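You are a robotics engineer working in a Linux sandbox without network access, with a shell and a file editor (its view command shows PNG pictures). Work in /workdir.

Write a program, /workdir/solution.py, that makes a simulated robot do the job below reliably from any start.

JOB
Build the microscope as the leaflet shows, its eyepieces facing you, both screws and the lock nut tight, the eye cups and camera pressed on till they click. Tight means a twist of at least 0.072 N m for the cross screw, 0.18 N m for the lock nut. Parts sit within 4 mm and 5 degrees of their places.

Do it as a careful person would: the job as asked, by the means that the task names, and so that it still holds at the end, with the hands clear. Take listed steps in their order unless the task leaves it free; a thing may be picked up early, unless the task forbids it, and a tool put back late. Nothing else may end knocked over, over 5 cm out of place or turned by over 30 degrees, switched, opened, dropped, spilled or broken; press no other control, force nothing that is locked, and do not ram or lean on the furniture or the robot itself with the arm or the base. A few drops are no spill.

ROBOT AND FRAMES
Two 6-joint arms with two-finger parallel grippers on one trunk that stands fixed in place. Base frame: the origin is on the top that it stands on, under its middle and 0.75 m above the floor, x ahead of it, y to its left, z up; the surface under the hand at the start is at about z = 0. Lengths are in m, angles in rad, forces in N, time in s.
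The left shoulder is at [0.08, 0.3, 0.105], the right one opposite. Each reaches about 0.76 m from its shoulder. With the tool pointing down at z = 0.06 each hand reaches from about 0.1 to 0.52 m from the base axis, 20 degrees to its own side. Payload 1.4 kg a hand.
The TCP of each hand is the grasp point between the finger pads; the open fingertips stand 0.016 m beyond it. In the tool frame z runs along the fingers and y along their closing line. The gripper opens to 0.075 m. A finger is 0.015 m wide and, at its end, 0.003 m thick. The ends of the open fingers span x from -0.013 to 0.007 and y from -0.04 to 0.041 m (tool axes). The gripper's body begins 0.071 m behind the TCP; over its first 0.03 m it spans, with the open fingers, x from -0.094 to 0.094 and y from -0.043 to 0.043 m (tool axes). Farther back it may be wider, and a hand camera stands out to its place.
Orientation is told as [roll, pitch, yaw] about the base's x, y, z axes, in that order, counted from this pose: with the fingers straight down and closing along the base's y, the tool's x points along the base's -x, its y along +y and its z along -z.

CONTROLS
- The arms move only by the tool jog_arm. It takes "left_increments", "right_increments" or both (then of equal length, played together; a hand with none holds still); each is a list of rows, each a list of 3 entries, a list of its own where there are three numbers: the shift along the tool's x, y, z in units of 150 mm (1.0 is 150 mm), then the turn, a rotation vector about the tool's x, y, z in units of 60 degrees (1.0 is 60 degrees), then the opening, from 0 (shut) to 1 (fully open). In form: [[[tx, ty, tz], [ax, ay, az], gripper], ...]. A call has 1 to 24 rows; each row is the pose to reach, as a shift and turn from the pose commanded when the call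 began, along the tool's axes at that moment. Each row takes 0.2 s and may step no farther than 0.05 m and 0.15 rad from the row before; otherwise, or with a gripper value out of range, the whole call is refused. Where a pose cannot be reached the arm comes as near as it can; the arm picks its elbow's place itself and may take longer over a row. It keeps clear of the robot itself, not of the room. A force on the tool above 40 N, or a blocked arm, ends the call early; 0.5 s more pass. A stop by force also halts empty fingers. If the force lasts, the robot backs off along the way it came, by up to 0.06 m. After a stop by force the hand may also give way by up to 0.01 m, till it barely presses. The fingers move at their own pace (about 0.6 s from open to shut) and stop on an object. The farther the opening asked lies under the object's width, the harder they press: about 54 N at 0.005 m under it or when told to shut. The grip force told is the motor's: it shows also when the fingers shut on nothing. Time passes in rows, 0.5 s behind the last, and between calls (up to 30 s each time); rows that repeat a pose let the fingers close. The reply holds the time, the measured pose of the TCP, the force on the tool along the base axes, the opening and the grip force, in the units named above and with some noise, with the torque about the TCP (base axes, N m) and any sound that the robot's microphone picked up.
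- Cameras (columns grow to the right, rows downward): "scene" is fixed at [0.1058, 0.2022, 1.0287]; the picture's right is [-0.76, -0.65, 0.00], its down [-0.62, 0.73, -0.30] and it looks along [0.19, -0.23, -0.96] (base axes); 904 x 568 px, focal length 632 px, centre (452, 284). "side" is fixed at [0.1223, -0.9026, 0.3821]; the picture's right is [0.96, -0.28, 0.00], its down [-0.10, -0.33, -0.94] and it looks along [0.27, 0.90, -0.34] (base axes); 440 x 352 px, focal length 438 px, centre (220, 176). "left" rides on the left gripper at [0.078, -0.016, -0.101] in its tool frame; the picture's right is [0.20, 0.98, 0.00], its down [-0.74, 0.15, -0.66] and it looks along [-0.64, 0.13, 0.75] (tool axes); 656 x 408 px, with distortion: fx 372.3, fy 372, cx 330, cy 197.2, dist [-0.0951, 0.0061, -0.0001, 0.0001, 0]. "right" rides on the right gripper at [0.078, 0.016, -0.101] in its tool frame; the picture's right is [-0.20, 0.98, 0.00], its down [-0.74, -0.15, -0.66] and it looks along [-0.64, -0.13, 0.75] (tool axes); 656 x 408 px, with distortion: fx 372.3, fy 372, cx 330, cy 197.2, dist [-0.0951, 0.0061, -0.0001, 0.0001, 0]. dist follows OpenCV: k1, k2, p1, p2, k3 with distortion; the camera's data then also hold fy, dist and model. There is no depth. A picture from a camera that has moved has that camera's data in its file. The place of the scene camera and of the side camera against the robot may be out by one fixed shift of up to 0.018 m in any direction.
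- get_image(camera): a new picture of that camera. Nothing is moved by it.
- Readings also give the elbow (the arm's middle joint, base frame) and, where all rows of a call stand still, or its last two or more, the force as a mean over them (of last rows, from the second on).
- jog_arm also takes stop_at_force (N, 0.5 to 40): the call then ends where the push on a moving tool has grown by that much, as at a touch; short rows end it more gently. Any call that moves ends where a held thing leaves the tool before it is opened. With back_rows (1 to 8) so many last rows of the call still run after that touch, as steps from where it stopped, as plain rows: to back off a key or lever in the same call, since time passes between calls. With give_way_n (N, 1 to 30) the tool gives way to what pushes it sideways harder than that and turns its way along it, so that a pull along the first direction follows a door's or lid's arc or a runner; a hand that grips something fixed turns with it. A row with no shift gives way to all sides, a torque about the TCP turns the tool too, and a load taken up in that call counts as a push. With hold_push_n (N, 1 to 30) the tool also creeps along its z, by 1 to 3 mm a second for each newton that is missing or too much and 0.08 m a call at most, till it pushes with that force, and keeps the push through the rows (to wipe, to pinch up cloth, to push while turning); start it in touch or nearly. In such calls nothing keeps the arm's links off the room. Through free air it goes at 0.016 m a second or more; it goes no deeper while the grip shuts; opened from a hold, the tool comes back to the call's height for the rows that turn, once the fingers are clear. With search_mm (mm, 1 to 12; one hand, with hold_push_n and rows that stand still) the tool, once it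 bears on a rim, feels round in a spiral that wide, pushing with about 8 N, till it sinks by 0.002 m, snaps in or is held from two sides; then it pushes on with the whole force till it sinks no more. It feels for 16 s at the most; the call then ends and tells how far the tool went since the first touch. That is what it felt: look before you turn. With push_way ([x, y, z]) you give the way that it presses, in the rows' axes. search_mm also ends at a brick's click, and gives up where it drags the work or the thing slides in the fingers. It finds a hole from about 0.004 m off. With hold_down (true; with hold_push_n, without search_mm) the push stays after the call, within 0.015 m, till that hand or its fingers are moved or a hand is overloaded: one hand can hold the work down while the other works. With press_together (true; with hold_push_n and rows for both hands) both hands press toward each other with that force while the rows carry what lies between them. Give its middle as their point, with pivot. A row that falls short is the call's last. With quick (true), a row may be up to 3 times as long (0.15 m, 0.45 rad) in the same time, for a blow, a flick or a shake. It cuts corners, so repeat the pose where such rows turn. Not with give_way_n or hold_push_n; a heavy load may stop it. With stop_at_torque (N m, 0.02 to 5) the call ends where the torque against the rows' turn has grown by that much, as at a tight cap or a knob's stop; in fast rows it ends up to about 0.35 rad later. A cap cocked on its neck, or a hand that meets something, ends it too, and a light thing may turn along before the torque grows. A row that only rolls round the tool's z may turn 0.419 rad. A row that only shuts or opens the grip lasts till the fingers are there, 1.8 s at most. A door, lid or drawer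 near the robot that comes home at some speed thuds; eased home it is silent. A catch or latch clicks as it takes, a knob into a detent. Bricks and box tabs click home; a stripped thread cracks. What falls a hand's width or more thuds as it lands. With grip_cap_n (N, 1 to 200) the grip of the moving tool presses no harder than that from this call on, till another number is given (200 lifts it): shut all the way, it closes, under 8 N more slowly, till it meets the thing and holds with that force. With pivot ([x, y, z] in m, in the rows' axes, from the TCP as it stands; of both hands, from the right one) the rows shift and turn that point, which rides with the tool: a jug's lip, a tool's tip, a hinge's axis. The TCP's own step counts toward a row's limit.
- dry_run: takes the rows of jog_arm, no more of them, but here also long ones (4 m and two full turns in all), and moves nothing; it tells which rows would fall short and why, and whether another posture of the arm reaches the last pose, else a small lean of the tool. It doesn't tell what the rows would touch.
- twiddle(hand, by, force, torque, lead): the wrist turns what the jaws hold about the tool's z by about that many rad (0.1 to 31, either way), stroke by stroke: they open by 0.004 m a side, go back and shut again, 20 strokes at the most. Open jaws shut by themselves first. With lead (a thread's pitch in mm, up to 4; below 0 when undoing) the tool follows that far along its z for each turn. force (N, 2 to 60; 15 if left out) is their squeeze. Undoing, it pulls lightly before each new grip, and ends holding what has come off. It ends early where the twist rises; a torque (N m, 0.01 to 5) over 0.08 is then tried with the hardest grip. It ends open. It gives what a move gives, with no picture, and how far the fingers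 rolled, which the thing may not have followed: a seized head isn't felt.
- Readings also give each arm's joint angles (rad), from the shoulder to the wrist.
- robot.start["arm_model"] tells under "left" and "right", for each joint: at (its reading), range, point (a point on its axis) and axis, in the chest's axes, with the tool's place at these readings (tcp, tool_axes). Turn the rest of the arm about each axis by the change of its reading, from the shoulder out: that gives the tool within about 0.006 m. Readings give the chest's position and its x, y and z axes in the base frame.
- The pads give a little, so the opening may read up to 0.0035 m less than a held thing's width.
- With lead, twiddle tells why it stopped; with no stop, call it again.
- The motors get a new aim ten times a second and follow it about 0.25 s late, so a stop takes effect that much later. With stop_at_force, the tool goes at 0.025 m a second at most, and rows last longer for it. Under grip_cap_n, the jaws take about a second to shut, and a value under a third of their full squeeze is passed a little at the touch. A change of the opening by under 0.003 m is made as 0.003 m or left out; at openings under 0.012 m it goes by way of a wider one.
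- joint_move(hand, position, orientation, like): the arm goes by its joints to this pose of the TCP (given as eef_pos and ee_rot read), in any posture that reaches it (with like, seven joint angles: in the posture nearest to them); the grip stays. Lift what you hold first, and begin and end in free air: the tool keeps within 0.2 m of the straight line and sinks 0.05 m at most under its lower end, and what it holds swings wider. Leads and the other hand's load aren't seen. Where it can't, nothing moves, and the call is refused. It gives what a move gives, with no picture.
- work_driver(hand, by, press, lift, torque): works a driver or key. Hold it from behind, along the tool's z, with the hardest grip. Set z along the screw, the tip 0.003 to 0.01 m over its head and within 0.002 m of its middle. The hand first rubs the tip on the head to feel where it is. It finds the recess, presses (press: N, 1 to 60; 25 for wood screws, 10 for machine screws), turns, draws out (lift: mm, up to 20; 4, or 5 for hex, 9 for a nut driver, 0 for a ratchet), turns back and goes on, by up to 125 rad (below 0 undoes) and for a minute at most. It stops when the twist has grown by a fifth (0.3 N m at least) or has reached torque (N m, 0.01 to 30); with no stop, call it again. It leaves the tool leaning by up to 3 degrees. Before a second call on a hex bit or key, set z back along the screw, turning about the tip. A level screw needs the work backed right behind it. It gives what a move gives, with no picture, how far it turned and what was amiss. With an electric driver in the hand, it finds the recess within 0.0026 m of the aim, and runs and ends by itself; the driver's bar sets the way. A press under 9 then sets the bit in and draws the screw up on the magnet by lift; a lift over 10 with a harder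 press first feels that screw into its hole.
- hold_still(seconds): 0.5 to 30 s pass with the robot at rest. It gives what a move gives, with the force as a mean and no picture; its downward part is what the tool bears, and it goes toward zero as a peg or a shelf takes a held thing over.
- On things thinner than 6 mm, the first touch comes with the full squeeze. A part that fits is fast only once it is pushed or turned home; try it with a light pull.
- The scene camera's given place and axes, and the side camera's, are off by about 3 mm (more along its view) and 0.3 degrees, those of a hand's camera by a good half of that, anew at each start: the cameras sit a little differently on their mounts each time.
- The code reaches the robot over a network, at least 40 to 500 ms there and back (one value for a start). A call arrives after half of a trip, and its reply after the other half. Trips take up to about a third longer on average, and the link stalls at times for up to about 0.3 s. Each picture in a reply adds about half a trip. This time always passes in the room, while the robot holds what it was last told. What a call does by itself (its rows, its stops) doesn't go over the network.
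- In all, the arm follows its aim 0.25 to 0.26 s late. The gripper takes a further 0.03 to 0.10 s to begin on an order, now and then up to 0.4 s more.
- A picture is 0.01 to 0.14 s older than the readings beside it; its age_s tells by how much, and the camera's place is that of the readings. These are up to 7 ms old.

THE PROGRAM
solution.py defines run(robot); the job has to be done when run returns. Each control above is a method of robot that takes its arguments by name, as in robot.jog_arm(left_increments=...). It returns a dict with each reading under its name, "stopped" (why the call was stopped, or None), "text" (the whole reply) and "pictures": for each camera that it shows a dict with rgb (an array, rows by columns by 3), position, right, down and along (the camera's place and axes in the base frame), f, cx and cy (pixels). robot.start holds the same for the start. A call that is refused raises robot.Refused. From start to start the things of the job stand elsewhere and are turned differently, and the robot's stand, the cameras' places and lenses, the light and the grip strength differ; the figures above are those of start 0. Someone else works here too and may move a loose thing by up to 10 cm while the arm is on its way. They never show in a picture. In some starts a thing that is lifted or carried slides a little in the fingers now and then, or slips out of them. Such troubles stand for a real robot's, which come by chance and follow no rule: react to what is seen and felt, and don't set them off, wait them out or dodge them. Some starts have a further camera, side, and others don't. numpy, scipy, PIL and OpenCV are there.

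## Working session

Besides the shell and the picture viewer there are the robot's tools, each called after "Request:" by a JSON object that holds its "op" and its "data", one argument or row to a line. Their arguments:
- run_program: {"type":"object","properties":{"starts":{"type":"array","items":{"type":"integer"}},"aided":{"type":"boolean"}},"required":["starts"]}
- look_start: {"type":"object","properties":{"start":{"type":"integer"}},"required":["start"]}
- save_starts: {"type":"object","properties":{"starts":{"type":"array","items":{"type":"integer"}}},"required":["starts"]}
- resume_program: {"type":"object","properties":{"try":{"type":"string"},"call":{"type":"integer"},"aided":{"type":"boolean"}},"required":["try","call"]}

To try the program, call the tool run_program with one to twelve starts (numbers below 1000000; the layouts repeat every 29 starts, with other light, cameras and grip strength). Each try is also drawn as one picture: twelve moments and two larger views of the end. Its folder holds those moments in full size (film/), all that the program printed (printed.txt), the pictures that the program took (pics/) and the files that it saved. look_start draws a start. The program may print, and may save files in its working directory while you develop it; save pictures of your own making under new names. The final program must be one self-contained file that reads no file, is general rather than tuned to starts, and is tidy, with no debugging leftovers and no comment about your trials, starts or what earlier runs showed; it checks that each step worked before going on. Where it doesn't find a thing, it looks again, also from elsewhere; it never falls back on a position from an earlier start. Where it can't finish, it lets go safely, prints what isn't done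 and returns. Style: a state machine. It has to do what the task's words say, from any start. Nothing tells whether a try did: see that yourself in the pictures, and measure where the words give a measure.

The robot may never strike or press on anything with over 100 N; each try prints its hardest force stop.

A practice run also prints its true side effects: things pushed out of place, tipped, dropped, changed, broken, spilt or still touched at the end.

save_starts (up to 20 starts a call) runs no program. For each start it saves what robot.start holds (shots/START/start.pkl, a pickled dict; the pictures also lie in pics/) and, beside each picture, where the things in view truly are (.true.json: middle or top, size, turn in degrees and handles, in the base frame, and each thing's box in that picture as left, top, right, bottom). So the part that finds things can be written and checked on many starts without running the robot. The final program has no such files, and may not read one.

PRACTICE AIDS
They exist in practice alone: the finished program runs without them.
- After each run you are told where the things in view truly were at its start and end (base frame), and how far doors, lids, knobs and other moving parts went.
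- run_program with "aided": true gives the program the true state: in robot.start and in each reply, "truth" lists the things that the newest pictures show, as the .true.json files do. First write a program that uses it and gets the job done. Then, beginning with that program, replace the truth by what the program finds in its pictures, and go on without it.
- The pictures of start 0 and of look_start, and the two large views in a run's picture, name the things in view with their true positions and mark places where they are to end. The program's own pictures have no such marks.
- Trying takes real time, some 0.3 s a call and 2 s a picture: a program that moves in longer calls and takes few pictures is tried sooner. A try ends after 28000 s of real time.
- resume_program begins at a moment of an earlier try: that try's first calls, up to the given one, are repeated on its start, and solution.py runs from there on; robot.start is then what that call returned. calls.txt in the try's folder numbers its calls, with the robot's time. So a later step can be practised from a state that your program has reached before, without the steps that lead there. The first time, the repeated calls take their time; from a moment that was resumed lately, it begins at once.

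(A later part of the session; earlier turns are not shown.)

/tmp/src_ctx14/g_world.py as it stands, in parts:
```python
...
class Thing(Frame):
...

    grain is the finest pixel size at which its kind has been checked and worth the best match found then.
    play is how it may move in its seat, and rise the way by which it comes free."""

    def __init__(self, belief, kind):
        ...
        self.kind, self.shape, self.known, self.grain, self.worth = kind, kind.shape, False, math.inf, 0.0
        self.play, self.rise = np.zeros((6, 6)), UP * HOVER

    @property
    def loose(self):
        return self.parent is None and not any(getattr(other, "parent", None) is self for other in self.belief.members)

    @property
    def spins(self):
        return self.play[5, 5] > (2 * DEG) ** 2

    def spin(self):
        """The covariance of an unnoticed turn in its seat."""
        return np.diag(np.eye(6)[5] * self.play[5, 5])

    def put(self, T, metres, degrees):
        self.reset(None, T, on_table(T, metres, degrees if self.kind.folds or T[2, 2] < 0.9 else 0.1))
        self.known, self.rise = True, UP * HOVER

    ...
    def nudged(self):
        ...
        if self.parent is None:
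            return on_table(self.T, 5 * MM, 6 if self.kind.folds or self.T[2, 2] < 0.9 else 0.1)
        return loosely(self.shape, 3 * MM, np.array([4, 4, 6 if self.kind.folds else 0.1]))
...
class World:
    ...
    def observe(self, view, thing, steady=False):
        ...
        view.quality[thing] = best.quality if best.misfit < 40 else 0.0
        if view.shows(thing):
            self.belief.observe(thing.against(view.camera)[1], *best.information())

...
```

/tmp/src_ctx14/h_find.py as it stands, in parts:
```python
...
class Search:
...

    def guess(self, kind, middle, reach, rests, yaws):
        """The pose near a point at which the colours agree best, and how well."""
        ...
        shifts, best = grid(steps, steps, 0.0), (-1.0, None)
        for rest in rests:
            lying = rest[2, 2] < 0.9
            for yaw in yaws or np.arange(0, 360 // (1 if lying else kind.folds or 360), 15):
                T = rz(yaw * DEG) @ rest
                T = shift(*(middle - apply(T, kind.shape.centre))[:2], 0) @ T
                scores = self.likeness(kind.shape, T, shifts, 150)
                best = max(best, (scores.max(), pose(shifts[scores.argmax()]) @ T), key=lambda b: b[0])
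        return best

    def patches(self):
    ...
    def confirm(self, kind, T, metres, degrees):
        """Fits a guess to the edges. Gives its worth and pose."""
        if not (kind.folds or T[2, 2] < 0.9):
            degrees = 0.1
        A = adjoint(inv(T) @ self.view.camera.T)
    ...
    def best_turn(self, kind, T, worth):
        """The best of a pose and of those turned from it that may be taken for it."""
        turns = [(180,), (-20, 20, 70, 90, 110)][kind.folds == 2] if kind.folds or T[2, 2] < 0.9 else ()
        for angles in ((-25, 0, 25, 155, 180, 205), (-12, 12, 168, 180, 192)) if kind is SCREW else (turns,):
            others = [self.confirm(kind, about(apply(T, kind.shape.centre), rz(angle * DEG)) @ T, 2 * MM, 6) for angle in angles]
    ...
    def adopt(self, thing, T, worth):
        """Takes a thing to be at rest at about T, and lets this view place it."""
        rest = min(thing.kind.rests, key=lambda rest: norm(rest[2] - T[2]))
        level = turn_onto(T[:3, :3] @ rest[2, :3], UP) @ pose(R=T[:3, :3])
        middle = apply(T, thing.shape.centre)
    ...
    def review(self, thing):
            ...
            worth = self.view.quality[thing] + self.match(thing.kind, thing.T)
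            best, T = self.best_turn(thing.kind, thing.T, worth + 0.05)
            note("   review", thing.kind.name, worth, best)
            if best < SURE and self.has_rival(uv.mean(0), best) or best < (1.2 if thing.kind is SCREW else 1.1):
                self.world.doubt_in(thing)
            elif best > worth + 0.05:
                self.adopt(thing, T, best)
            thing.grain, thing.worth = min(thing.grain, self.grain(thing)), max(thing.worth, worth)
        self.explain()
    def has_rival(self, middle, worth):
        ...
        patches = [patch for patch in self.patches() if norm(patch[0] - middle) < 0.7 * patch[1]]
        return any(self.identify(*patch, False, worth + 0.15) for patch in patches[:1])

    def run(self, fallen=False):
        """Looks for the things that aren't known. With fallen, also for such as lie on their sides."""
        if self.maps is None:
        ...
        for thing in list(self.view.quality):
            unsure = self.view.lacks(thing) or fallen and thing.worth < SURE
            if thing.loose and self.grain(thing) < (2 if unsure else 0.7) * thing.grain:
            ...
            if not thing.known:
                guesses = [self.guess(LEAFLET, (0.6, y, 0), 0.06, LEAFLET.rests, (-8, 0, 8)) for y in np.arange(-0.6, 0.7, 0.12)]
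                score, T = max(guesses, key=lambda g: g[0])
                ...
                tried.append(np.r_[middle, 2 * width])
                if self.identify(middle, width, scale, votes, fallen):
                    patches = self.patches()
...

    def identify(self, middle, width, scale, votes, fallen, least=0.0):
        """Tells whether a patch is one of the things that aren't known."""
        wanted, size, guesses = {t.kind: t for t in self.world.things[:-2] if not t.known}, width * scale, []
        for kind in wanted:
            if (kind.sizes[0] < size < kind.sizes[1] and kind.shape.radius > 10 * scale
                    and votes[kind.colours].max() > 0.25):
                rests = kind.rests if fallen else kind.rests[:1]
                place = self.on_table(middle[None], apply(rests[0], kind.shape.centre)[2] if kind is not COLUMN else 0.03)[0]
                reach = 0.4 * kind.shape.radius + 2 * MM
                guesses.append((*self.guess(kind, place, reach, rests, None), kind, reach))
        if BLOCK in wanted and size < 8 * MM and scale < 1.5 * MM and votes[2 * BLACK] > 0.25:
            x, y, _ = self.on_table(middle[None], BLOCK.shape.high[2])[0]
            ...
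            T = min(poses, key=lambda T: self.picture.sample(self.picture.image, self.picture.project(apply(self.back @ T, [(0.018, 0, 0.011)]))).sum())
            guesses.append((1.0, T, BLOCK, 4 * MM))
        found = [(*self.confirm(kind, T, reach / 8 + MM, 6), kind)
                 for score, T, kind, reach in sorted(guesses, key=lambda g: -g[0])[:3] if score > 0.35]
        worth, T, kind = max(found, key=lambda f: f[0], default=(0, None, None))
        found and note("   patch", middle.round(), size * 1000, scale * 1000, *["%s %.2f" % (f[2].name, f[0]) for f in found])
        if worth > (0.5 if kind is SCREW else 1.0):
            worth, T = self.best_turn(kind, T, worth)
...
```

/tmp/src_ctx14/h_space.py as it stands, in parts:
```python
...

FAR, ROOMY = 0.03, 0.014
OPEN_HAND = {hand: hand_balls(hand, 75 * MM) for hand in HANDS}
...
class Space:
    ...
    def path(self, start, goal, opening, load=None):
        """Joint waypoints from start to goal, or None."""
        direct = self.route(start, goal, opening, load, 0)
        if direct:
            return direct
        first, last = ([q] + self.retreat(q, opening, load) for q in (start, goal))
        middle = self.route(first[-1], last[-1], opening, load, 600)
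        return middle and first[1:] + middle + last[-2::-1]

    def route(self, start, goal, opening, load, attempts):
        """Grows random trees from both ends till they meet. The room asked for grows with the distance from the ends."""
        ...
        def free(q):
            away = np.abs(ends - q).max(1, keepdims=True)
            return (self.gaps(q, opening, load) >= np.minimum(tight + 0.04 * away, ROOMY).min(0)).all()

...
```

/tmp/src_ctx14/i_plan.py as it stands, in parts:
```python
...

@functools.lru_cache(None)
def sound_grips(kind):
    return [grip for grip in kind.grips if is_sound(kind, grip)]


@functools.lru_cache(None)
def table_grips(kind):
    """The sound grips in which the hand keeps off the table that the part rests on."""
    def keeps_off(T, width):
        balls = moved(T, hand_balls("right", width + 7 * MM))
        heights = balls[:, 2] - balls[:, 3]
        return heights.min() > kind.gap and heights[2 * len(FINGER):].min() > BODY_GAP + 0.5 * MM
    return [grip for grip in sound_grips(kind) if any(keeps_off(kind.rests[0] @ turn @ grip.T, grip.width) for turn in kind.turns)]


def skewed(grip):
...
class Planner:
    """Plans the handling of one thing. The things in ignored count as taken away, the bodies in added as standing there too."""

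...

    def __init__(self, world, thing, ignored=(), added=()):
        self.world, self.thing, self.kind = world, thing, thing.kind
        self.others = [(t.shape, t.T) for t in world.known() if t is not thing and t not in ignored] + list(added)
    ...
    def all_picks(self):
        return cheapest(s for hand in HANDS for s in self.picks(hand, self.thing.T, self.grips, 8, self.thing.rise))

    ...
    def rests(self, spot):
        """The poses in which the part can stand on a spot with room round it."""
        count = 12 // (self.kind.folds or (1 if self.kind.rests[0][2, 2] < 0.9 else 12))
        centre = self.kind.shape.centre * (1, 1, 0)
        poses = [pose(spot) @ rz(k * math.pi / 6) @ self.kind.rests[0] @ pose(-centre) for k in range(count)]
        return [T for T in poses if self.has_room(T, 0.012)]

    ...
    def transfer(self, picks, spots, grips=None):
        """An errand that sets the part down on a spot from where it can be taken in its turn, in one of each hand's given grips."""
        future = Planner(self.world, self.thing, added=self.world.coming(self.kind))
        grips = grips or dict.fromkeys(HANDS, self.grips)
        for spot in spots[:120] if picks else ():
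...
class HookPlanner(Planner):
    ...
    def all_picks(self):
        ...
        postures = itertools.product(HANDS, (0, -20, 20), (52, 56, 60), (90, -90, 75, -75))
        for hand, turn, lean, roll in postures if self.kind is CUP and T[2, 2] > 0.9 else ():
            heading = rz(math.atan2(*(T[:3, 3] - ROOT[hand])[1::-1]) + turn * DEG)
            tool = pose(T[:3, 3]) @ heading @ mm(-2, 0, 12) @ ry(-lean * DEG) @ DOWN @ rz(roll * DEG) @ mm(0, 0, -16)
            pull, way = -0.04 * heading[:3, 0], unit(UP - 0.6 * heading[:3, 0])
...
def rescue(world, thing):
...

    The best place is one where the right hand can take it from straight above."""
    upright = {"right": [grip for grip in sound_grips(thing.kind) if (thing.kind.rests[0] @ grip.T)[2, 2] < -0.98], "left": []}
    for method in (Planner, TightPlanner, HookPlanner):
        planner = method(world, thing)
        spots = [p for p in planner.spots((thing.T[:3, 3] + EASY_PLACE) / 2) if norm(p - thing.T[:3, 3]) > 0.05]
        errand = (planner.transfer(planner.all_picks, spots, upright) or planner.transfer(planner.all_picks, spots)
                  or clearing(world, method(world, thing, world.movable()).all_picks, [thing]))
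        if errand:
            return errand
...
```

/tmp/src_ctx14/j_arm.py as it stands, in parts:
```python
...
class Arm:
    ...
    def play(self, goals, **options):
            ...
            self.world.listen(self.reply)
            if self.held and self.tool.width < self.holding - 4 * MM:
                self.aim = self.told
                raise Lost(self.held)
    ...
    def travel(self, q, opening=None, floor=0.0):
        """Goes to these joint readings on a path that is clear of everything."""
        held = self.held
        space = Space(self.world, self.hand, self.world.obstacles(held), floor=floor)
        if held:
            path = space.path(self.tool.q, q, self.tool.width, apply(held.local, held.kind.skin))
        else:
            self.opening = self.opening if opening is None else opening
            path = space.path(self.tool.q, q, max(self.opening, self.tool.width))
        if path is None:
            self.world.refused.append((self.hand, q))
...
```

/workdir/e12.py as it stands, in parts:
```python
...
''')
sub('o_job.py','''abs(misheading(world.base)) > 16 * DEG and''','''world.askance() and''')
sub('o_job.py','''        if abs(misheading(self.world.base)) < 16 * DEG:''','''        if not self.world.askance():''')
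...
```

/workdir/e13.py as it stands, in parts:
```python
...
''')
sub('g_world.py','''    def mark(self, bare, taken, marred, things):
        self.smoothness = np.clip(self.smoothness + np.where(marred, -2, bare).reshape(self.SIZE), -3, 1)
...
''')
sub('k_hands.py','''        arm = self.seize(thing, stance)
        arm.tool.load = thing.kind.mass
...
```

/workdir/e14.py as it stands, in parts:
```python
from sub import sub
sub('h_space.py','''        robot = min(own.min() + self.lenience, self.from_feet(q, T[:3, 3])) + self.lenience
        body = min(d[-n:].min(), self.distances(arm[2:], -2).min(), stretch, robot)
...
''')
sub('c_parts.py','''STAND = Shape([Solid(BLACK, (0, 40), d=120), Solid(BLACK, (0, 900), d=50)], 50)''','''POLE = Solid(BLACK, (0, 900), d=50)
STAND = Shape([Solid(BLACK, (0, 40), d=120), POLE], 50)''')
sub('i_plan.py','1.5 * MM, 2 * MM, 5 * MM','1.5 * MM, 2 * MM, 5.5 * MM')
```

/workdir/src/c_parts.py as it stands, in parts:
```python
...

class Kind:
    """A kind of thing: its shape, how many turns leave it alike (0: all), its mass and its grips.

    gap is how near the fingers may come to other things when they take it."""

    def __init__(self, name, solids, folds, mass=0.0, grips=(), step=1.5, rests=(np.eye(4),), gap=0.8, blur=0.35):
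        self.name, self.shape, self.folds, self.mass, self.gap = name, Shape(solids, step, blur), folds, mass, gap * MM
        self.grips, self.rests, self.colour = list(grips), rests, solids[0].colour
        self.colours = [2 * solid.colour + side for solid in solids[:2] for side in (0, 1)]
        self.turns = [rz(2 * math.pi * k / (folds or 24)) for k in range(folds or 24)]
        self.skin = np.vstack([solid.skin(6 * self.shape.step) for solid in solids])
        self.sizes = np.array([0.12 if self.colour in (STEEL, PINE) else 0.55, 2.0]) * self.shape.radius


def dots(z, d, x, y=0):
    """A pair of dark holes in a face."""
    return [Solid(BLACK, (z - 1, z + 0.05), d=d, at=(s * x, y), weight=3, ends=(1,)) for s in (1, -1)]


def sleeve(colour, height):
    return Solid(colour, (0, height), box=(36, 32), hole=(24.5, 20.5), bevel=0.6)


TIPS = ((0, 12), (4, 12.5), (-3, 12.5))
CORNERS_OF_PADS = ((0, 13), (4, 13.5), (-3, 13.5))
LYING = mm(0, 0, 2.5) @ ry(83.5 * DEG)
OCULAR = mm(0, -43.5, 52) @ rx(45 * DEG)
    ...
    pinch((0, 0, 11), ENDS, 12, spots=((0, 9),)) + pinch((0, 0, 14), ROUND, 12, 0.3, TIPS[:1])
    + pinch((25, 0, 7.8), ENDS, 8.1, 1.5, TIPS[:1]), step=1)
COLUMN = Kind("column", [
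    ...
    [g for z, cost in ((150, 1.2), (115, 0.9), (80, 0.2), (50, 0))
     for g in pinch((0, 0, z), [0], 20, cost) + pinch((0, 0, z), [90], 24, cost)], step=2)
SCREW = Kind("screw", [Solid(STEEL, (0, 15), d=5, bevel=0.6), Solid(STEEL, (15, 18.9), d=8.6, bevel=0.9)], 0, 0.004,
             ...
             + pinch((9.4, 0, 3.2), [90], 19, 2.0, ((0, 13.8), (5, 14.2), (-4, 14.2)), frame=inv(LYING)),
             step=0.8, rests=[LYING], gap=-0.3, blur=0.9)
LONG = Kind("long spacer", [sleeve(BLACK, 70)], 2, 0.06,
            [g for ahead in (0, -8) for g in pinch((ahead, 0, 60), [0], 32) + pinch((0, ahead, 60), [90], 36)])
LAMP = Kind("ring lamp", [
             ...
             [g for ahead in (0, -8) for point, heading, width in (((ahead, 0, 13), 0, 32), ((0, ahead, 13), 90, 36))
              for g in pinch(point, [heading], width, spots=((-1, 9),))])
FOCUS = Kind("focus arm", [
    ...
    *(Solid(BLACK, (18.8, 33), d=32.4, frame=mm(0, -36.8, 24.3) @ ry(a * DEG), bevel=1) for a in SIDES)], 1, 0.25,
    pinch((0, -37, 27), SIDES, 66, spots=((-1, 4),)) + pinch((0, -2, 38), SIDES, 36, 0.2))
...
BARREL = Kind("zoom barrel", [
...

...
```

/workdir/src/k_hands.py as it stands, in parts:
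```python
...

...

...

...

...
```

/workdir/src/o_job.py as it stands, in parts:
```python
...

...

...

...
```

```bash
cd /workdir && cat > e1.py <<'E'
from sub import sub
# --- parts
sub('c_parts.py','''class Kind:
    """A kind of thing: its shape, how many turns leave it alike (0: all), its mass and its grips.

    gap is how near the fingers may come to other things when they take it."""

    def __init__(self, name, solids, folds, mass=0.0, grips=(), step=1.5, rests=(np.eye(4),), gap=0.8, blur=0.35):
        self.name, self.shape, self.folds, self.mass, self.gap = name, Shape(solids, step, blur), folds, mass, gap * MM
        self.grips, self.rests, self.colour = list(grips), rests, solids[0].colour
''','''def toppled(solids, tilt, azimuth):
    """The pose of a body that lies on the table with this direction of its own pointing up."""
    T = ry(-tilt * DEG) @ rz(-azimuth * DEG)
    return shift(0, 0, -min(apply(T, solid.skin(1.5 * MM))[:, 2].min() for solid in solids)) @ T


class Kind:
    """A kind of thing: its shape, how many turns leave it alike (0: all), its mass and its grips.

    rest is how it is laid out and falls are the other ways in which it can come to lie.
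    gap is how near the fingers may come to other things when they take it."""

    def __init__(self, name, solids, folds, mass=0.0, grips=(), step=1.5, rest=np.eye(4), falls=(), gap=0.8, blur=0.35):
        self.name, self.shape, self.folds, self.mass, self.gap = name, Shape(solids, step, blur), folds, mass, gap * MM
        self.grips, self.rests, self.colour = list(grips), [rest] + [toppled(solids, *fall) for fall in falls], solids[0].colour
''')
sub('c_parts.py','''0.55, 2.0]) * self.shape.radius
''','''0.55, 2.0]) * self.shape.radius

    def has_heading(self, T):
        """Whether it makes a difference how a part in this pose is turned on the table."""
        return self.folds or abs(T[2, 2]) < 0.9

    def lowest(self, T):
        return apply(T, self.skin)[:, 2].min()

    def laid(self, rest, place, yaw):
        """The pose of a part that rests with its middle over a place."""
        T = rz(yaw) @ rest
        return shift(*(place - apply(T, self.shape.centre))[:2], 0) @ T
''')
sub('c_parts.py','''LYING = mm(''','''ON_SIDE, ON_FACE, ON_HEAD = (90, 0), (90, 90), (180, 0)
LYING = mm(''')
sub('c_parts.py','''1.5, TIPS[:1]), step=1)''','''1.5, TIPS[:1]), step=1, falls=[(90, 93.3), (90, -93.3)])''')
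sub('c_parts.py','''[90], 24, cost)], step=2)''','''[90], 24, cost)], step=2, falls=[(93.6, 90), (100.8, 0)])''')
sub('c_parts.py','rests=[LYING]','rest=LYING')
sub('c_parts.py','''pinch((0, ahead, 60), [90], 36)])''','''pinch((0, ahead, 60), [90], 36)], falls=[ON_SIDE, ON_FACE])''')
sub('c_parts.py','''width, spots=((-1, 9),))])''','''width, spots=((-1, 9),))], falls=[ON_SIDE, ON_FACE])''')
sub('c_parts.py','''SIDES, 36, 0.2))''','''SIDES, 36, 0.2), falls=[(90, -90), (174.3, 90)])''')
sub('c_parts.py','''32, spots=((0, 11),)))''','''32, spots=((0, 11),)), falls=[ON_SIDE])''')
sub('c_parts.py','''pinch((0, 0, 78), [0], 58))''','''pinch((0, 0, 78), [0], 58), falls=[ON_SIDE])''')
sub('c_parts.py','''frame=OCULAR)])
EYEPIECE''','''frame=OCULAR)],
    falls=[(90, -90), (64.6, 90), (166.2, -90)])
EYEPIECE''')
sub('c_parts.py','''[0], 27.6))''','''[0], 27.6), falls=[ON_SIDE, ON_HEAD])''')
sub('c_parts.py','''squash=2.7), blur=0.6)''','''squash=2.7), falls=[ON_SIDE, ON_HEAD], blur=0.6)''')
sub('c_parts.py','''pinch((0, 0, 23), [0], 30))''','''pinch((0, 0, 23), [0], 30), falls=[ON_SIDE, ON_HEAD])''')
sub('c_parts.py','''leans=(51, 57, 61)))''','''leans=(51, 57, 61)), falls=[ON_SIDE, ON_FACE, ON_HEAD])''')
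# --- world
sub('g_world.py','''    play is how it may move in its seat, and rise the way by which it comes free."""''','''    play is how it may move in its seat, and rise the way by which it comes free.
    misses counts the pictures that have lacked it since it was last seen. Once it has been lost, it may have fallen over."""''')
sub('g_world.py','''        self.play, self.rise = np.zeros((6, 6)), UP * HOVER
''','''        self.play, self.rise, self.misses, self.fallen = np.zeros((6, 6)), UP * HOVER, 0, False

    @property
    def rests(self):
        return self.kind.rests if self.fallen else self.kind.rests[:1]
''')
sub('g_world.py','''degrees if self.kind.folds or T[2, 2] < 0.9 else 0.1))
        self.known, self.rise = True, UP * HOVER''','''degrees if self.kind.has_heading(T) else 0.1))
        self.known, self.rise, self.misses = True, UP * HOVER, 0''')
sub('g_world.py','''6 if self.kind.folds or self.T[2, 2] < 0.9 else 0.1)''','''6 if self.kind.has_heading(self.T) else 0.1)''')
sub('g_world.py','''        if view.shows(thing):
            self.belief.observe(''','''        thing.misses += best.amount > 40 and best.quality < 0.25
        if view.shows(thing):
            thing.misses = 0
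            self.belief.observe(''')
# --- find
sub('h_find.py','''    def guess(self, kind, middle, reach, rests, yaws):''','''    def guess(self, kind, middle, reach, rest, yaws=None):''')
sub('h_find.py','''        for rest in rests:
            lying = rest[2, 2] < 0.9
            for yaw in yaws or np.arange(0, 360 // (1 if lying else kind.folds or 360), 15):
                T = rz(yaw * DEG) @ rest
                T = shift(*(middle - apply(T, kind.shape.centre))[:2], 0) @ T
                scores = self.likeness(kind.shape, T, shifts, 150)
                best = max(best, (scores.max(), pose(shifts[scores.argmax()]) @ T), key=lambda b: b[0])
        return best
''','''        for yaw in yaws or np.arange(0, 360 // (1 if abs(rest[2, 2]) < 0.9 else kind.folds or 360), 15):
            T = kind.laid(rest, middle, yaw * DEG)
            scores = self.likeness(kind.shape, T, shifts, 150)
            best = max(best, (scores.max(), pose(shifts[scores.argmax()]) @ T), key=lambda b: b[0])
        return best

    def guesses(self, thing, middle):
        """For each way in which a thing may lie, how well and in what pose it agrees with the colours round a pixel."""
        kind, reach = thing.kind, 0.4 * thing.shape.radius + 2 * MM
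        for rest in thing.rests:
            place = self.on_table(middle[None], min(apply(rest, kind.shape.centre)[2], 0.03 if kind is COLUMN else 1.0))[0]
            yield *self.guess(kind, place, reach, rest), kind, reach / 8 + MM
''')
sub('h_find.py','''        if not (kind.folds or T[2, 2] < 0.9):
            degrees = 0.1''','''        if not kind.has_heading(T):
            degrees = 0.1''')
sub('h_find.py','''        turns = [(180,), (-20, 20, 70, 90, 110)][kind.folds == 2] if kind.folds or T[2, 2] < 0.9 else ()
''','''        turns = ((), (180,), (-20, 20, 70, 90, 110))[kind.folds] if abs(T[2, 2]) > 0.9 else range(20, 360, 20)
''')
sub('h_find.py','''        rest = min(thing.kind.rests, key=lambda rest: norm(rest[2] - T[2]))
''','''        rest = min((rest @ turn for rest in thing.rests for turn in thing.kind.turns), key=lambda rest: norm(rest[2, :3] - T[2, :3]))
''')
sub('h_find.py','''            best, T = self.best_turn(thing.kind, thing.T, worth + 0.05)
''','''            best, T = self.best_turn(thing.kind, thing.T, worth + 0.05)
            for _, guess, kind, metres in self.guesses(thing, uv.mean(0)) if len(thing.rests) > 1 else ():
                other, X = self.confirm(kind, guess, metres, 6)
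                other, X = self.best_turn(kind, X, other)
                note("    rest", X[2, :3], other)
                best, T = max((best, T), (other, X), key=lambda option: option[0])
''')
sub('h_find.py','''self.identify(*patch, False, worth + 0.15)''','''self.identify(*patch, worth + 0.15)''')
sub('h_find.py','''    def run(self, fallen=False):
        """Looks for the things that aren't known. With fallen, also for such as lie on their sides."""''','''    def run(self, thorough=False):
        """Looks for the things that aren't known. A thorough search also doubts those that have not matched well."""''')
sub('h_find.py','''or fallen and thing.worth''','''or thorough and thing.worth''')
sub('h_find.py','''0.06, LEAFLET.rests, (-8''','''0.06, np.eye(4), (-8''')
sub('h_find.py','''self.identify(middle, width, scale, votes, fallen):''','''self.identify(middle, width, scale, votes):''')
sub('h_find.py','''votes, fallen, least=0.0):''','''votes, least=0.0):''')
sub('h_find.py','''        for kind in wanted:
            if (kind.sizes[0] < size < kind.sizes[1] and kind.shape.radius > 10 * scale
                    and votes[kind.colours].max() > 0.25):
                rests = kind.rests if fallen else kind.rests[:1]
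                place = self.on_table(middle[None], apply(rests[0], kind.shape.centre)[2] if kind is not COLUMN else 0.03)[0]
                reach = 0.4 * kind.shape.radius + 2 * MM
                guesses.append((*self.guess(kind, place, reach, rests, None), kind, reach))
''','''        for kind, thing in wanted.items():
            if kind.sizes[0] < size < kind.sizes[1] and kind.shape.radius > 10 * scale and votes[kind.colours].max() > 0.25:
                guesses += self.guesses(thing, middle)
''')
sub('h_find.py','''BLOCK, 4 * MM))
        found = [(*self.confirm(kind, T, reach / 8 + MM, 6), kind)
                 for score, T, kind, reach in sorted(guesses, key=lambda g: -g[0])[:3] if score > 0.35]''','''BLOCK, 1.5 * MM))
        found = [(*self.confirm(kind, T, metres, 6), kind) for k, (score, T, kind, metres) in enumerate(sorted(guesses, key=lambda g: -g[0]))
                 if score > 0.35 and (k < 3 or wanted[kind].fallen)]''')
sub('h_find.py','''if worth > (0.5 if kind is SCREW else 1.0):''','''if worth > (0.5 if kind is SCREW else 1.0):''')
# --- space
sub('h_space.py','FAR, ROOMY = 0.03, 0.014','FAR, AMPLE, ROOMY = 0.03, 0.024, 0.014')
sub('h_space.py','''        """Joint waypoints from start to goal, or None."""
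        direct = self.route(start, goal, opening, load, 0)
        if direct:
            return direct
        first, last = ([q] + self.retreat(q, opening, load) for q in (start, goal))
        middle = self.route(first[-1], last[-1], opening, load, 600)
        return middle and first[1:] + middle + last[-2::-1]

    def route(self, start, goal, opening, load, attempts):''','''        """Joint waypoints from start to goal, with ample room if that is to be had, or None."""
        for room, attempts in ((AMPLE, 40), (ROOMY, 600)):
            direct = self.route(start, goal, opening, load, room, 0)
            if direct:
                return direct
            first, last = ([q] + self.retreat(q, opening, load) for q in (start, goal))
            middle = self.route(first[-1], last[-1], opening, load, room, attempts)
            if middle:
                return first[1:] + middle + last[-2::-1]
        return None

    def route(self, start, goal, opening, load, room, attempts):''')
sub('h_space.py','''0.04 * away, ROOMY).min(0)''','''0.04 * away, room).min(0)''')
# --- arm
sub('j_arm.py','''            if self.held and self.tool.width < self.holding - 4 * MM:
''','''            slack = self.reply[self.hand + "_grip_force"] < 0.6
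            if self.held and (self.tool.width < self.holding - 4 * MM or self.grasp.squash and slack):
''')
sub('j_arm.py','''        """Goes to these joint readings on a path that is clear of everything."""
        held = self.held
        space = Space(self.world, self.hand, self.world.obstacles(held), floor=floor)
        if held:
            path = space.path(self.tool.q, q, self.tool.width, apply(held.local, held.kind.skin))
        else:
            self.opening = self.opening if opening is None else opening
            path = space.path(self.tool.q, q, max(self.opening, self.tool.width))
        if path is None:''','''        """Goes to these joint readings. Empty fingers take up an opening where they have room for it: before, after or in between."""
        space = Space(self.world, self.hand, self.world.obstacles(self.held), floor=floor)
        stop, widths = None, np.linspace(self.opening, self.opening if opening is None or self.held else opening, 5)
        if abs(widths[-1] - widths[0]) > 1 * MM:
            stop = next((p for p in (self.tool.q, q) if min(space.gaps(p, width)[0] for width in widths) > 7 * MM), PARK[self.hand])
            if stop is not self.tool.q:
                self.follow(space, stop)
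            self.grip(opening)
        if stop is not q:
            self.follow(space, q)

    def follow(self, space, q):
        """Goes to these joint readings on a path that is clear of everything."""
        held = self.held
        path = space.path(self.tool.q, q, self.tool.width, held and apply(held.local, held.kind.skin))
        if path is None:''')
# --- plan
sub('i_plan.py','''@functools.lru_cache(None)
def table_grips(kind):
    """The sound grips in which the hand keeps off the table that the part rests on."""''','''@functools.lru_cache(None)
def steep_grips(kind):
    """Further grips for a part that has fallen over: from any side, and with the ends of the fingers too."""
    grips = []
    for grip in (grip for grip in kind.grips if not grip.lean):
        for lean, way, depth in itertools.product((39, 45, 51, 90, 115, 125, 135, 145), (1, -1), {grip.spot[2], 14 * MM}):
            spot = np.array([grip.spot[0], 0, depth])
            grips.append(grip.shifted(grip.T @ pose(grip.spot) @ ry(way * lean * DEG) @ pose(-spot),
                                      spot=spot, lean=lean, cost=grip.cost + 0.1 + 60 * (depth - grip.spot[2])))
    return [grip for grip in grips if is_sound(kind, grip)]


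@functools.lru_cache(None)
def table_grips(kind, rest=0, fallen=False):
    """The sound grips in which the hand keeps off the table while the part lies on it in one of its rests."""''')
sub('i_plan.py','''    return [grip for grip in sound_grips(kind) if any(keeps_off(kind.rests[0] @ turn @ grip.T, grip.width) for turn in kind.turns)]''',
'''    return [grip for grip in sound_grips(kind) + (steep_grips(kind) if fallen else [])
            if any(keeps_off(kind.rests[rest] @ turn @ grip.T, grip.width) for turn in kind.turns)]''')
sub('i_plan.py','''    """Plans the handling of one thing. The things in ignored count as taken away, the bodies in added as standing there too."""''',
'''    """Plans the handling of one thing, which is to be set down in one of its rests if at all.

    The things in ignored count as taken away, the bodies in added as standing there too."""''')
sub('i_plan.py','''ignored=(), added=()):
        self.world, self.thing, self.kind = world, thing, thing.kind''','''ignored=(), added=(), rest=0):
        self.world, self.thing, self.kind, self.rest = world, thing, thing.kind, rest''')
sub('i_plan.py','''        return cheapest(s for hand in HANDS for s in self.picks(hand, self.thing.T, self.grips, 8, self.thing.rise))''',
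'''        grips = table_grips(self.kind, self.rest, self.thing.fallen)
        return cheapest(s for hand in HANDS for s in self.picks(hand, self.thing.T, grips, 8, self.thing.rise))''')
sub('i_plan.py','''        count = 12 // (self.kind.folds or (1 if self.kind.rests[0][2, 2] < 0.9 else 12))
        centre = self.kind.shape.centre * (1, 1, 0)
        poses = [pose(spot) @ rz(k * math.pi / 6) @ self.kind.rests[0] @ pose(-centre) for k in range(count)]
''','''        rest = self.kind.rests[self.rest]
        poses = [self.kind.laid(rest, spot, k * math.pi / 6) for k in range(12 if rest[2, 2] < 0.9 else 12 // (self.kind.folds or 12))]
''')
sub('i_plan.py','''added=self.world.coming(self.kind))
        grips = grips or dict.fromkeys(HANDS, self.grips)''','''added=self.world.coming(self.kind), rest=self.rest)
        grips = grips or dict.fromkeys(HANDS, table_grips(self.kind, 0, self.rest > 0))''')
sub('i_plan.py','''CUP and T[2, 2] > 0.9 else''','''CUP and abs(T[2, 2]) > 0.9 else''')
sub('i_plan.py','''            tool = pose(T[:3, 3]) @ heading @ mm(-2''','''            tool = shift(*T[:2, 3], 0) @ heading @ mm(-2''')
sub('i_plan.py','''    for method in (Planner, TightPlanner, HookPlanner):
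        planner = method(world, thing)
        spots = [p for p in planner.spots((thing.T[:3, 3] + EASY_PLACE) / 2) if norm(p - thing.T[:3, 3]) > 0.05]
        errand = (planner.transfer(planner.all_picks, spots, upright) or planner.transfer(planner.all_picks, spots)
                  or clearing(world, method(world, thing, world.movable()).all_picks, [thing]))
''','''    sides = [(Planner, k) for k, rest in enumerate(thing.rests) if k and abs(rest[2, 2]) < 0.9]
    for method, rest in [(Planner, 0), *sides, (TightPlanner, 0), (HookPlanner, 0)]:
        planner = method(world, thing, rest=rest)
        spots = [p for p in planner.spots((thing.T[:3, 3] + EASY_PLACE) / 2) if norm(p - thing.T[:3, 3]) > 0.05]
        errand = (not rest and planner.transfer(planner.all_picks, spots, upright) or planner.transfer(planner.all_picks, spots)
                  or clearing(world, method(world, thing, world.movable(), rest=rest).all_picks, [thing]))
''')
sub('i_plan.py','''    The best place is one where the right hand can take it from straight above."""''','''    The best place is one where the right hand can take it from straight above. What can't be stood up at once is first laid on its side."""''')
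# --- hands
sub('k_hands.py','''if min(space.gaps(q, FULL)) > 0.02), None)''','''if all(min(space.gaps(q, width)) > 0.02 for width in (FULL, 0.02))), None)''')
sub('k_hands.py','''    def search(self, camera, fallen=False):
        search = Search(self.world, self.look(camera))
        search.run(fallen)''','''    def search(self, camera, thorough=False):
        search = Search(self.world, self.look(camera))
        search.run(thorough)''')
sub('k_hands.py','slant=(0, 0), fallen=False','slant=(0, 0), thorough=False')
sub('k_hands.py','return self.search(hand, fallen)','return self.search(hand, thorough)')
sub('k_hands.py','''        thing.attach(None)
        self.world.doubt_in(thing)
''','''        thing.attach(None)
        thing.fallen = True
        self.world.doubt_in(thing)
''')
sub('k_hands.py','''A screw is easily mistaken, so it is checked anew."""
        if thing.kind is SCREW and thing.loose''','''A screw or a fallen part is easily mistaken, so it is checked anew."""
        if (thing.kind is SCREW or thing.fallen) and thing.loose''')
sub('k_hands.py','''        if thing.T[2, 3] < 0.01:
            self.world.table.vacate''','''        if thing.kind.lowest(thing.T) < 0.01:
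            self.world.table.vacate''')
sub('k_hands.py','''1.5 * MM, 2 if thing.kind.folds else 0.1)''','''1.5 * MM, 2)''')
sub('k_hands.py','''        if pick.T[2, 3] > 0.01:''','''        if arm.held.kind.lowest(pick.T) > 0.01:''')
sub('k_hands.py','''                drop = apply(arm.held.T, arm.held.kind.skin)[:, 2].min()
                arm.glide([shift(0, 0, -drop) @ arm.tool.T]''','''                arm.glide([shift(0, 0, -arm.held.kind.lowest(arm.held.T)) @ arm.tool.T]''')
sub('k_hands.py','''    def pick(self, thing, stance):''','''    def finds_in_place(self, thing):
        """Looks from near by whether a loose thing lies where it is believed to."""
        hand = "right" if thing.T[1, 3] < 0.08 else "left"
        return self.vouches(self.inspect(apply(thing.T, thing.shape.centre), lambda ray: 2 * ray[2], hand), thing)

    def pick(self, thing, stance):''')
# --- job
sub('o_job.py','''    def run(self):
        while self.state:''','''    @property
    def missed(self):
        """A part that may have been moved or knocked off, as pictures have lacked it."""
        tops = [t for t in self.built.values() if t.kind in (CLIP, CUP, CAMERA) and self.tries["verifying", t] < 1]
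        return next((thing for thing in self.world.movable() + tops if thing.misses > 1 and thing.known), None)

    def step_of(self, thing):
        return next((step for step in STEPS if thing and self.built.get(step.name) is thing), None)

    def run(self):
        while self.state:''')
sub('o_job.py','''        if step is FACING_STEP and not self.fitted and world.askance() and''','''        if self.missed:
            return self.verify
        if step is FACING_STEP and not self.fitted and world.askance() and''')
sub('o_job.py','''    def stage(self):''','''    def verify(self):
        """Looks for a missed part. A built one counts as come off only if it turns up on the table."""
        thing, step = self.missed, self.step_of(self.missed)
        self.tries["verifying", thing] += 1
        if step is None:
            if not self.hands.finds_in_place(thing):
                raise Lost(thing)
        elif not self.hands.finds_in_seat(thing, step, self.built[step.carrier]):
            self.hands.find([thing], thing.T[:2, 3])
            if thing.known:
                del self.built[step.name]
            else:
                step.place(thing, self.built[step.carrier])
        thing.misses = 0
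        return self.plan

    def stage(self):''')
sub('o_job.py','''        """Looks from near by whether the parts for the step in hand lie where they are believed to."""
        for thing in self.parts if self.step else ():
            if thing.known and thing.loose:
                view = self.hands.inspect(apply(thing.T, thing.shape.centre), lambda ray: 2 * ray[2], "right" if thing.T[1, 3] < 0.08 else "left")
                if not self.hands.vouches(view, thing):
                    self.world.doubt_in(thing)
''','''        for thing in self.parts if self.step else ():
            if thing.known and thing.loose and not self.hands.finds_in_place(thing):
                self.hands.forget(thing)
''')
sub('o_job.py','''            step = next((step for step in STEPS if arm.held and self.built.get(step.name) is arm.held), None)
''','''            step = self.step_of(arm.held)
''')
E
python3 e1.py && python3 -c "
from dev import *
import time
for k in (CLIP,COLUMN,LONG,SHORT,FOCUS,NUT,BARREL,HEAD,EYEPIECE,CUP,TUBE,CAMERA):
    t=time.time(); print(k.name,[round(r[2,3]*1e3,1) for r in k.rests],len(sound_grips(k)),len(steep_grips(k)),[len(table_grips(k,i,True)) for i in range(len(k.rests))],[len(set(table_grips(k,i,True))&set(table_grips(k,0,True))) for i in range(len(k.rests))],'%.1fs'%(time.time()-t))
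"; grep -n "travel(" src/m_turn.py; cat t50.py | head -70
```

```text
stage clip [np.float64(0.0), np.float64(6.0), np.float64(6.0)] 309 858 [409, 6, 6] [409, 0, 0] 0.3s
column [np.float64(0.0), np.float64(20.5), np.float64(42.8)] 118 286 [288, 118, 110] [288, 53, 65] 0.2s
long spacer [np.float64(0.0), np.float64(18.0), np.float64(16.0)] 88 254 [176, 107, 102] [176, 48, 46] 0.1s
short spacer [np.float64(0.0), np.float64(18.0), np.float64(16.0)] 88 256 [108, 112, 104] [108, 17, 15] 0.1s
focus arm [np.float64(0.0), np.float64(16.0), np.float64(51.4)] 74 174 [134, 56, 42] [134, 36, 0] 0.1s
lock nut [np.float64(0.0), np.float64(16.1)] 22 64 [19, 54] [19, 5] 0.1s
zoom barrel [np.float64(0.0), np.float64(29.3)] 22 54 [46, 64] [46, 34] 0.1s
binocular head [np.float64(0.0), np.float64(32.8), np.float64(30.3), np.float64(52.2)] 298 798 [574, 551, 153, 50] [574, 208, 106, 0] 0.7s
eyepiece [np.float64(0.0), np.float64(13.9), np.float64(44.5)] 22 64 [41, 51, 6] [41, 18, 0] 0.1s
eye cup [np.float64(0.0), np.float64(17.0), np.float64(16.0)] 22 64 [13, 56, 4] [13, 2, 0] 0.1s
camera tube [np.float64(0.0), np.float64(15.0), np.float64(41.0)] 22 64 [35, 51, 14] [35, 12, 0] 0.1s
camera [np.float64(0.0), np.float64(20.3), np.float64(20.3), np.float64(44.6)] 56 128 [80, 64, 64, 24] [80, 22, 22, 0] 0.1s
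72:        arm.travel(arm.joints_for(self.goal(swing, middle, height + HOVER)), self.opening)
# offline whole-job plan with an ideal robot from a survey checkpoint: t50.py 63_29 ...
from dev import *
import dev,glob,sys,o_job,k_hands,l_fit,m_turn,n_base,j_arm
LOG=[]
def nt(*a):
    if a[0] in('errand','errand staging','TROUBLE','facing','swing','pressing','straighten'): LOG.append(' '.join(map(fmt,a)))
for m in MODS:
    if hasattr(sys.modules[m],'note'): sys.modules[m].note=nt
class All(dict):
    def get(s,k,d=None): return 1.0
class FV:
    quality=All(); amount=All()
    def shows(s,t): return True
    def lacks(s,t,q=0): return False
def play(a,goals,**o):
    a.aim=a.told=goals[-1] if len(goals) else a.aim; a.tool.read(a.told); a.reply=dict(a.reply,stopped=None); return True
def grip(a,opening,cap=None,then=(),**o):
    a.opening=opening; a.tool.width=max(opening,W[0]-1.5*MM if opening<W[0] else 0); a.play([a.aim,*then]); return a.tool.width
W=[0]
_seize=Hands.seize
def seize(H,t,st): W[0]=st.grip.width; return _seize(H,t,st)
_travel=Arm.travel
def travel(a,q,opening=None,floor=0.0):
    _travel(a,q,opening,floor)
    if not a.held: a.tool.width=a.opening
Arm.play,Arm.grip,Hands.seize,Arm.travel=play,grip,seize,travel
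Hands.look=lambda H,*a,**k: FV()
Hands.vouches=lambda H,v,t: True
Hands.look_round=lambda H: None
Hands.find=lambda H,*a: None
def insert(F):
    a,s=F.arm,F.step; F.world.clicked=False
    a.travel(a.joints_for(F.goal(s.depth+HOVER))); a.glide([F.goal(s.short)])
Fitting.insert=insert
def trun(T,again):
    sw=T.plan(); LOG.append('turn %s %.0f'%(sw.hand,sw.size/DEG))
    if sw.size<10*DEG: raise Stuck('no room to turn')
    T.arm=T.hands.use(sw.hand); T.approach(sw,0.0); T.leave(sw,0.0)
Turning.run=trun
def push(P,aside): P.hands.world.clicked=True; return aside
Pressing.push=push
def ck(job):
    if job.state==job.accept and job.step.spins: job.fitted.reset(job.carrier,job.step.seat.copy(),np.eye(6)*1e-8)
    if job.trouble and job.state in(job.recover,job.give_up) and not hasattr(job,'saved'):
        job.saved=1; os.makedirs('off/ck',exist_ok=True); Pk(open(f'off/ck/{job.tag}.pkl','wb')).dump(job)
o_job.checkpoint=ck
def ex(H,t,step,skipped=0):
    if step.spins: t.reset(t.parent,step.seat.copy(),np.eye(6)*1e-8)
    for b in H.world.built():
        if b.parent and b.doubt(b.parent)[5,5]>1e-3: b.reset(b.parent,b.local,np.eye(6)*1e-8)
    return 1.0
Hands.examine=ex
def first(r):
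    ns=sorted(int(os.path.basename(f)[:-4]) for f in glob.glob(rundir(r)+'/ck/*.pkl')); return restore(f'{rundir(r)}/ck/{ns[0]}.pkl')
ALL=[f'59_{s}' for s in (6,8,9,10,11,12,13,14)]+[f'63_{s}' for s in (29,30,31,32,33,34,36,44,45,46,47)]+[f'64_{s}' for s in range(48,58)]
if __name__=='__main__':
    v='-v' in sys.argv; args=[a for a in sys.argv[1:] if a!='-v']
    for r in ALL[0::2] if args==['a'] else ALL[1::2] if args==['b'] else args:
        J=first(r); J.tag=int(r.split('_')[1]); LOG.clear(); t0=time.process_time()
        J.robot=RR
        miss=[t.kind.name for t in J.world.things[:-3] if not t.known]
        with contextlib.redirect_stdout(io.StringIO()): J.run()
        er=[l for l in LOG if l.startswith('errand')]
        print(r,'layout',J.tag%29,'built',len(J.built)-1,'errands',len(er),'missing',miss,'cpu %.0f'%(time.process_time()-t0),[l for l in LOG if l.startswith('turn')],flush=True)
        for l in LOG:
            if v or l.startswith(('TROUBLE','errand staging')): print('    ',l[:200],flush=True)
```

```bash
cd /workdir && python3 - <<'E'
from sub import sub
sub('c_parts.py','''1.5, TIPS[:1]), step=1, falls''','''1.5, TIPS[:1]) + pinch((0, 0, 15.8), SIDES, 12, 3.0, ((0.5, 15),), (39, 45, 51)),
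    step=1, falls''')
E
cat > t88.py <<'E'
# offline: stand up each kind from each fall, at random places and yaws
from t50 import *
rng=np.random.default_rng(int(sys.argv[1])); N=int(sys.argv[2])
for k in (CLIP,COLUMN,LONG,SHORT,FOCUS,NUT,BARREL,HEAD,EYEPIECE,CUP,TUBE,CAMERA):
  if len(sys.argv)>3 and k.name.split()[-1] not in sys.argv[3:]: continue
  for ri in range(1,len(k.rests)):
    res=[]; t0=time.process_time()
    for n in range(N):
        J=first(ALL[rng.integers(len(ALL))]); J.robot=RR; w=J.world
        t=next(t for t in w.things if t.kind is k); t.fallen=True; P=Planner(w,t,rest=ri)
        sp=[p for p in P.spots((t.T[:3,3]+w.base.T[:3,3])/2)[:25]]; rng.shuffle(sp)
        T=next(T for p in sp for T in [k.laid(k.rests[ri],p,rng.uniform(0,6.28))] if P.has_room(T,.012)); t.put(T,.5*MM,.5); s=''
        try:
            for i in range(6):
                if t.T[2,2]>.99: break
                J.errand=e=rescue(w,t)
                if not e: s+='X(%.2f,%.2f)'%tuple(t.T[:2,3]); break
                s+='u' if e.thing is t and e.goal.T[2,2]>.99 else 's' if e.thing is t else 'c'
                J.take(); J.set_down()
        except Trouble as x: s+='!'+str(x)
        res.append(s)
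    print(k.name,ri,res,'%.0fs'%(time.process_time()-t0),flush=True)
E
(python3 t88.py 1 5 clip column spacer arm nut > /tmp/a.txt 2>&1 &  python3 t88.py 2 5 barrel head eyepiece cup tube camera > /tmp/b.txt 2>&1; wait); cat /tmp/a.txt /tmp/b.txt | cut -c1-220
```

```text
stage clip 1 ['ccu', 'cccu', 'X(0.15,-0.46)', 'X(0.31,0.07)', 'X(0.10,-0.56)'] 118s
stage clip 2 ['u', 'X(0.28,-0.69)', 'cccccc', 'X(0.49,-0.22)', 'cu'] 69s
column 1 ['X(0.61,-0.23)', 'u', 'u', 'su', 'u'] 20s
column 2 ['u', 'u', 'u', 'X(0.60,0.41)', 'u'] 9s
long spacer 1 ['su', 'u', 'u', 'cu', 'u'] 8s
long spacer 2 ['su', 'u', 'su', 'u', 'u'] 8s
short spacer 1 ['u', 'su', 'su', 'su', 'su'] 13s
short spacer 2 ['cu', 'X(0.59,0.18)', 'su', 'su', 'X(0.56,0.19)'] 32s
focus arm 1 ['su', 'u', 'u', 'X(0.05,-0.11)', 'X(0.16,-0.51)'] 12s
focus arm 2 ['su', 'su', 'su', 'su', 'X(0.26,-0.17)'] 7s
lock nut 1 ['cu', 'cu', 'su', 'u', 'su'] 7s
zoom barrel 1 ['u', 'u', 'u', 'u', 'u'] 3s
binocular head 1 ['u', 'u', 'su', 'su', 'u'] 11s
binocular head 2 ['csu', 'u', 'u', 'su', 'u'] 9s
binocular head 3 ['X(0.63,0.29)', 'su', 'su', 'X(0.15,0.00)', 'su'] 10s
eyepiece 1 ['u', 'cu', 'u', 'u', 'su'] 6s
eyepiece 2 ['X(0.49,-0.41)', 'X(0.20,-0.70)', 'X(0.32,0.05)', 'X(0.08,-0.48)', 'X(0.14,-0.74)'] 4s
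eye cup 1 ['su', 'u', 'u', 'u', 'su'] 5s
Traceback (most recent call last):
  File "/workdir/t88.py", line 19, in <module>
    J.take(); J.set_down()
              ~~~~~~~~~~^^
  File "/workdir/src/o_job.py", line 150, in set_down
    self.hands.put(self.errand.goal)
    ~~~~~~~~~~~~~~^^^^^^^^^^^^^^^^^^
  File "/workdir/src/k_hands.py", line 283, in put
    arm.travel(arm.joints_for(goal(HOVER)))
                              ~~~~^^^^^^^
  File "/workdir/src/k_hands.py", line 281, in goal
    return pose(UP * height) @ stance.T @ inv(thing.local)
                                              ^^^^^^^^^^^
AttributeError: 'NoneType' object has no attribute 'local'
```

```bash
cd /workdir && python3 - <<'E'
from sub import sub
sub('i_plan.py','''    """Further grips for a part that has fallen over: from any side, and with the ends of the fingers too."""
    grips = []
    for grip in (grip for grip in kind.grips if not grip.lean):
        for lean, way, depth in itertools.product((39, 45, 51, 90, 115, 125, 135, 145), (1, -1), {grip.spot[2], 14 * MM}):
            spot = np.array([grip.spot[0], 0, depth])
            grips.append(grip.shifted(grip.T @ pose(grip.spot) @ ry(way * lean * DEG) @ pose(-spot),
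                                      spot=spot, lean=lean, cost=grip.cost + 0.1 + 60 * (depth - grip.spot[2])))
    return [grip for grip in grips if is_sound(kind, grip)]''','''    """Further grips for a part that has fallen over: from any side, higher or lower, and with the ends of the fingers too."""
    grips = []
    for grip, rise in itertools.product(kind.grips, np.array([0, 2.5, -3, -10]) * MM):
        pad = apply(grip.T, grip.spot + (0, grip.width / 2, 0)) + UP * rise
        if not grip.lean and kind.shape.distance(pad[None])[0] < 0.6 * MM:
            for lean, way, depth in itertools.product((39, 45, 51, 70, 90, 110, 129, 135, 141), (1, -1), {grip.spot[2], 14 * MM}):
                spot = np.array([grip.spot[0], 0, depth])
                grips.append(grip.shifted(shift(0, 0, rise) @ grip.T @ pose(grip.spot) @ ry(way * lean * DEG) @ pose(-spot),
                                          spot=spot, lean=lean, cost=grip.cost + 0.1 + 60 * (depth - grip.spot[2]) + 20 * abs(rise)))
    return [grip for grip in grips if is_sound(kind, grip)]''')
E
sed -i 's/J.take(); J.set_down()/J.take()==J.set_down and J.set_down()/' t88.py
python3 -c "
from dev import *
import time
for k in (CLIP,SHORT,NUT,EYEPIECE,CUP,TUBE,CAMERA):
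    t=time.time(); print(k.name,len(steep_grips(k)),[len(table_grips(k,i,True)) for i in range(len(k.rests))],[[len(set(table_grips(k,i,True))&set(table_grips(k,j,True))) for i in range(len(k.rests))] for j in (0,1)],'%.1fs'%(time.time()-t))
"
(python3 t88.py 1 5 clip  > /tmp/a.txt 2>&1 &  python3 t88.py 2 5 eyepiece cup tube camera > /tmp/b.txt 2>&1; wait); cat /tmp/a.txt /tmp/b.txt | cut -c1-220
```

```text
stage clip 3496 [777, 56, 56] [[777, 0, 0], [0, 56, 0]] 0.9s
short spacer 1152 [204, 461, 429] [[204, 44, 37], [44, 461, 0]] 0.3s
lock nut 216 [33, 178] [[33, 11], [11, 178]] 0.2s
eyepiece 288 [107, 217, 40] [[107, 54, 0], [54, 217, 16]] 0.5s
eye cup 216 [27, 178, 16] [[27, 8, 0], [8, 178, 6]] 0.4s
camera tube 288 [83, 217, 70] [[83, 34, 0], [34, 217, 30]] 0.4s
camera 576 [200, 256, 256, 124] [[200, 64, 64, 0], [64, 256, 0, 42]] 0.2s
Still running in the background as job /tmp/bash_jobs.1000/46be072252ba (pid 18348).
```

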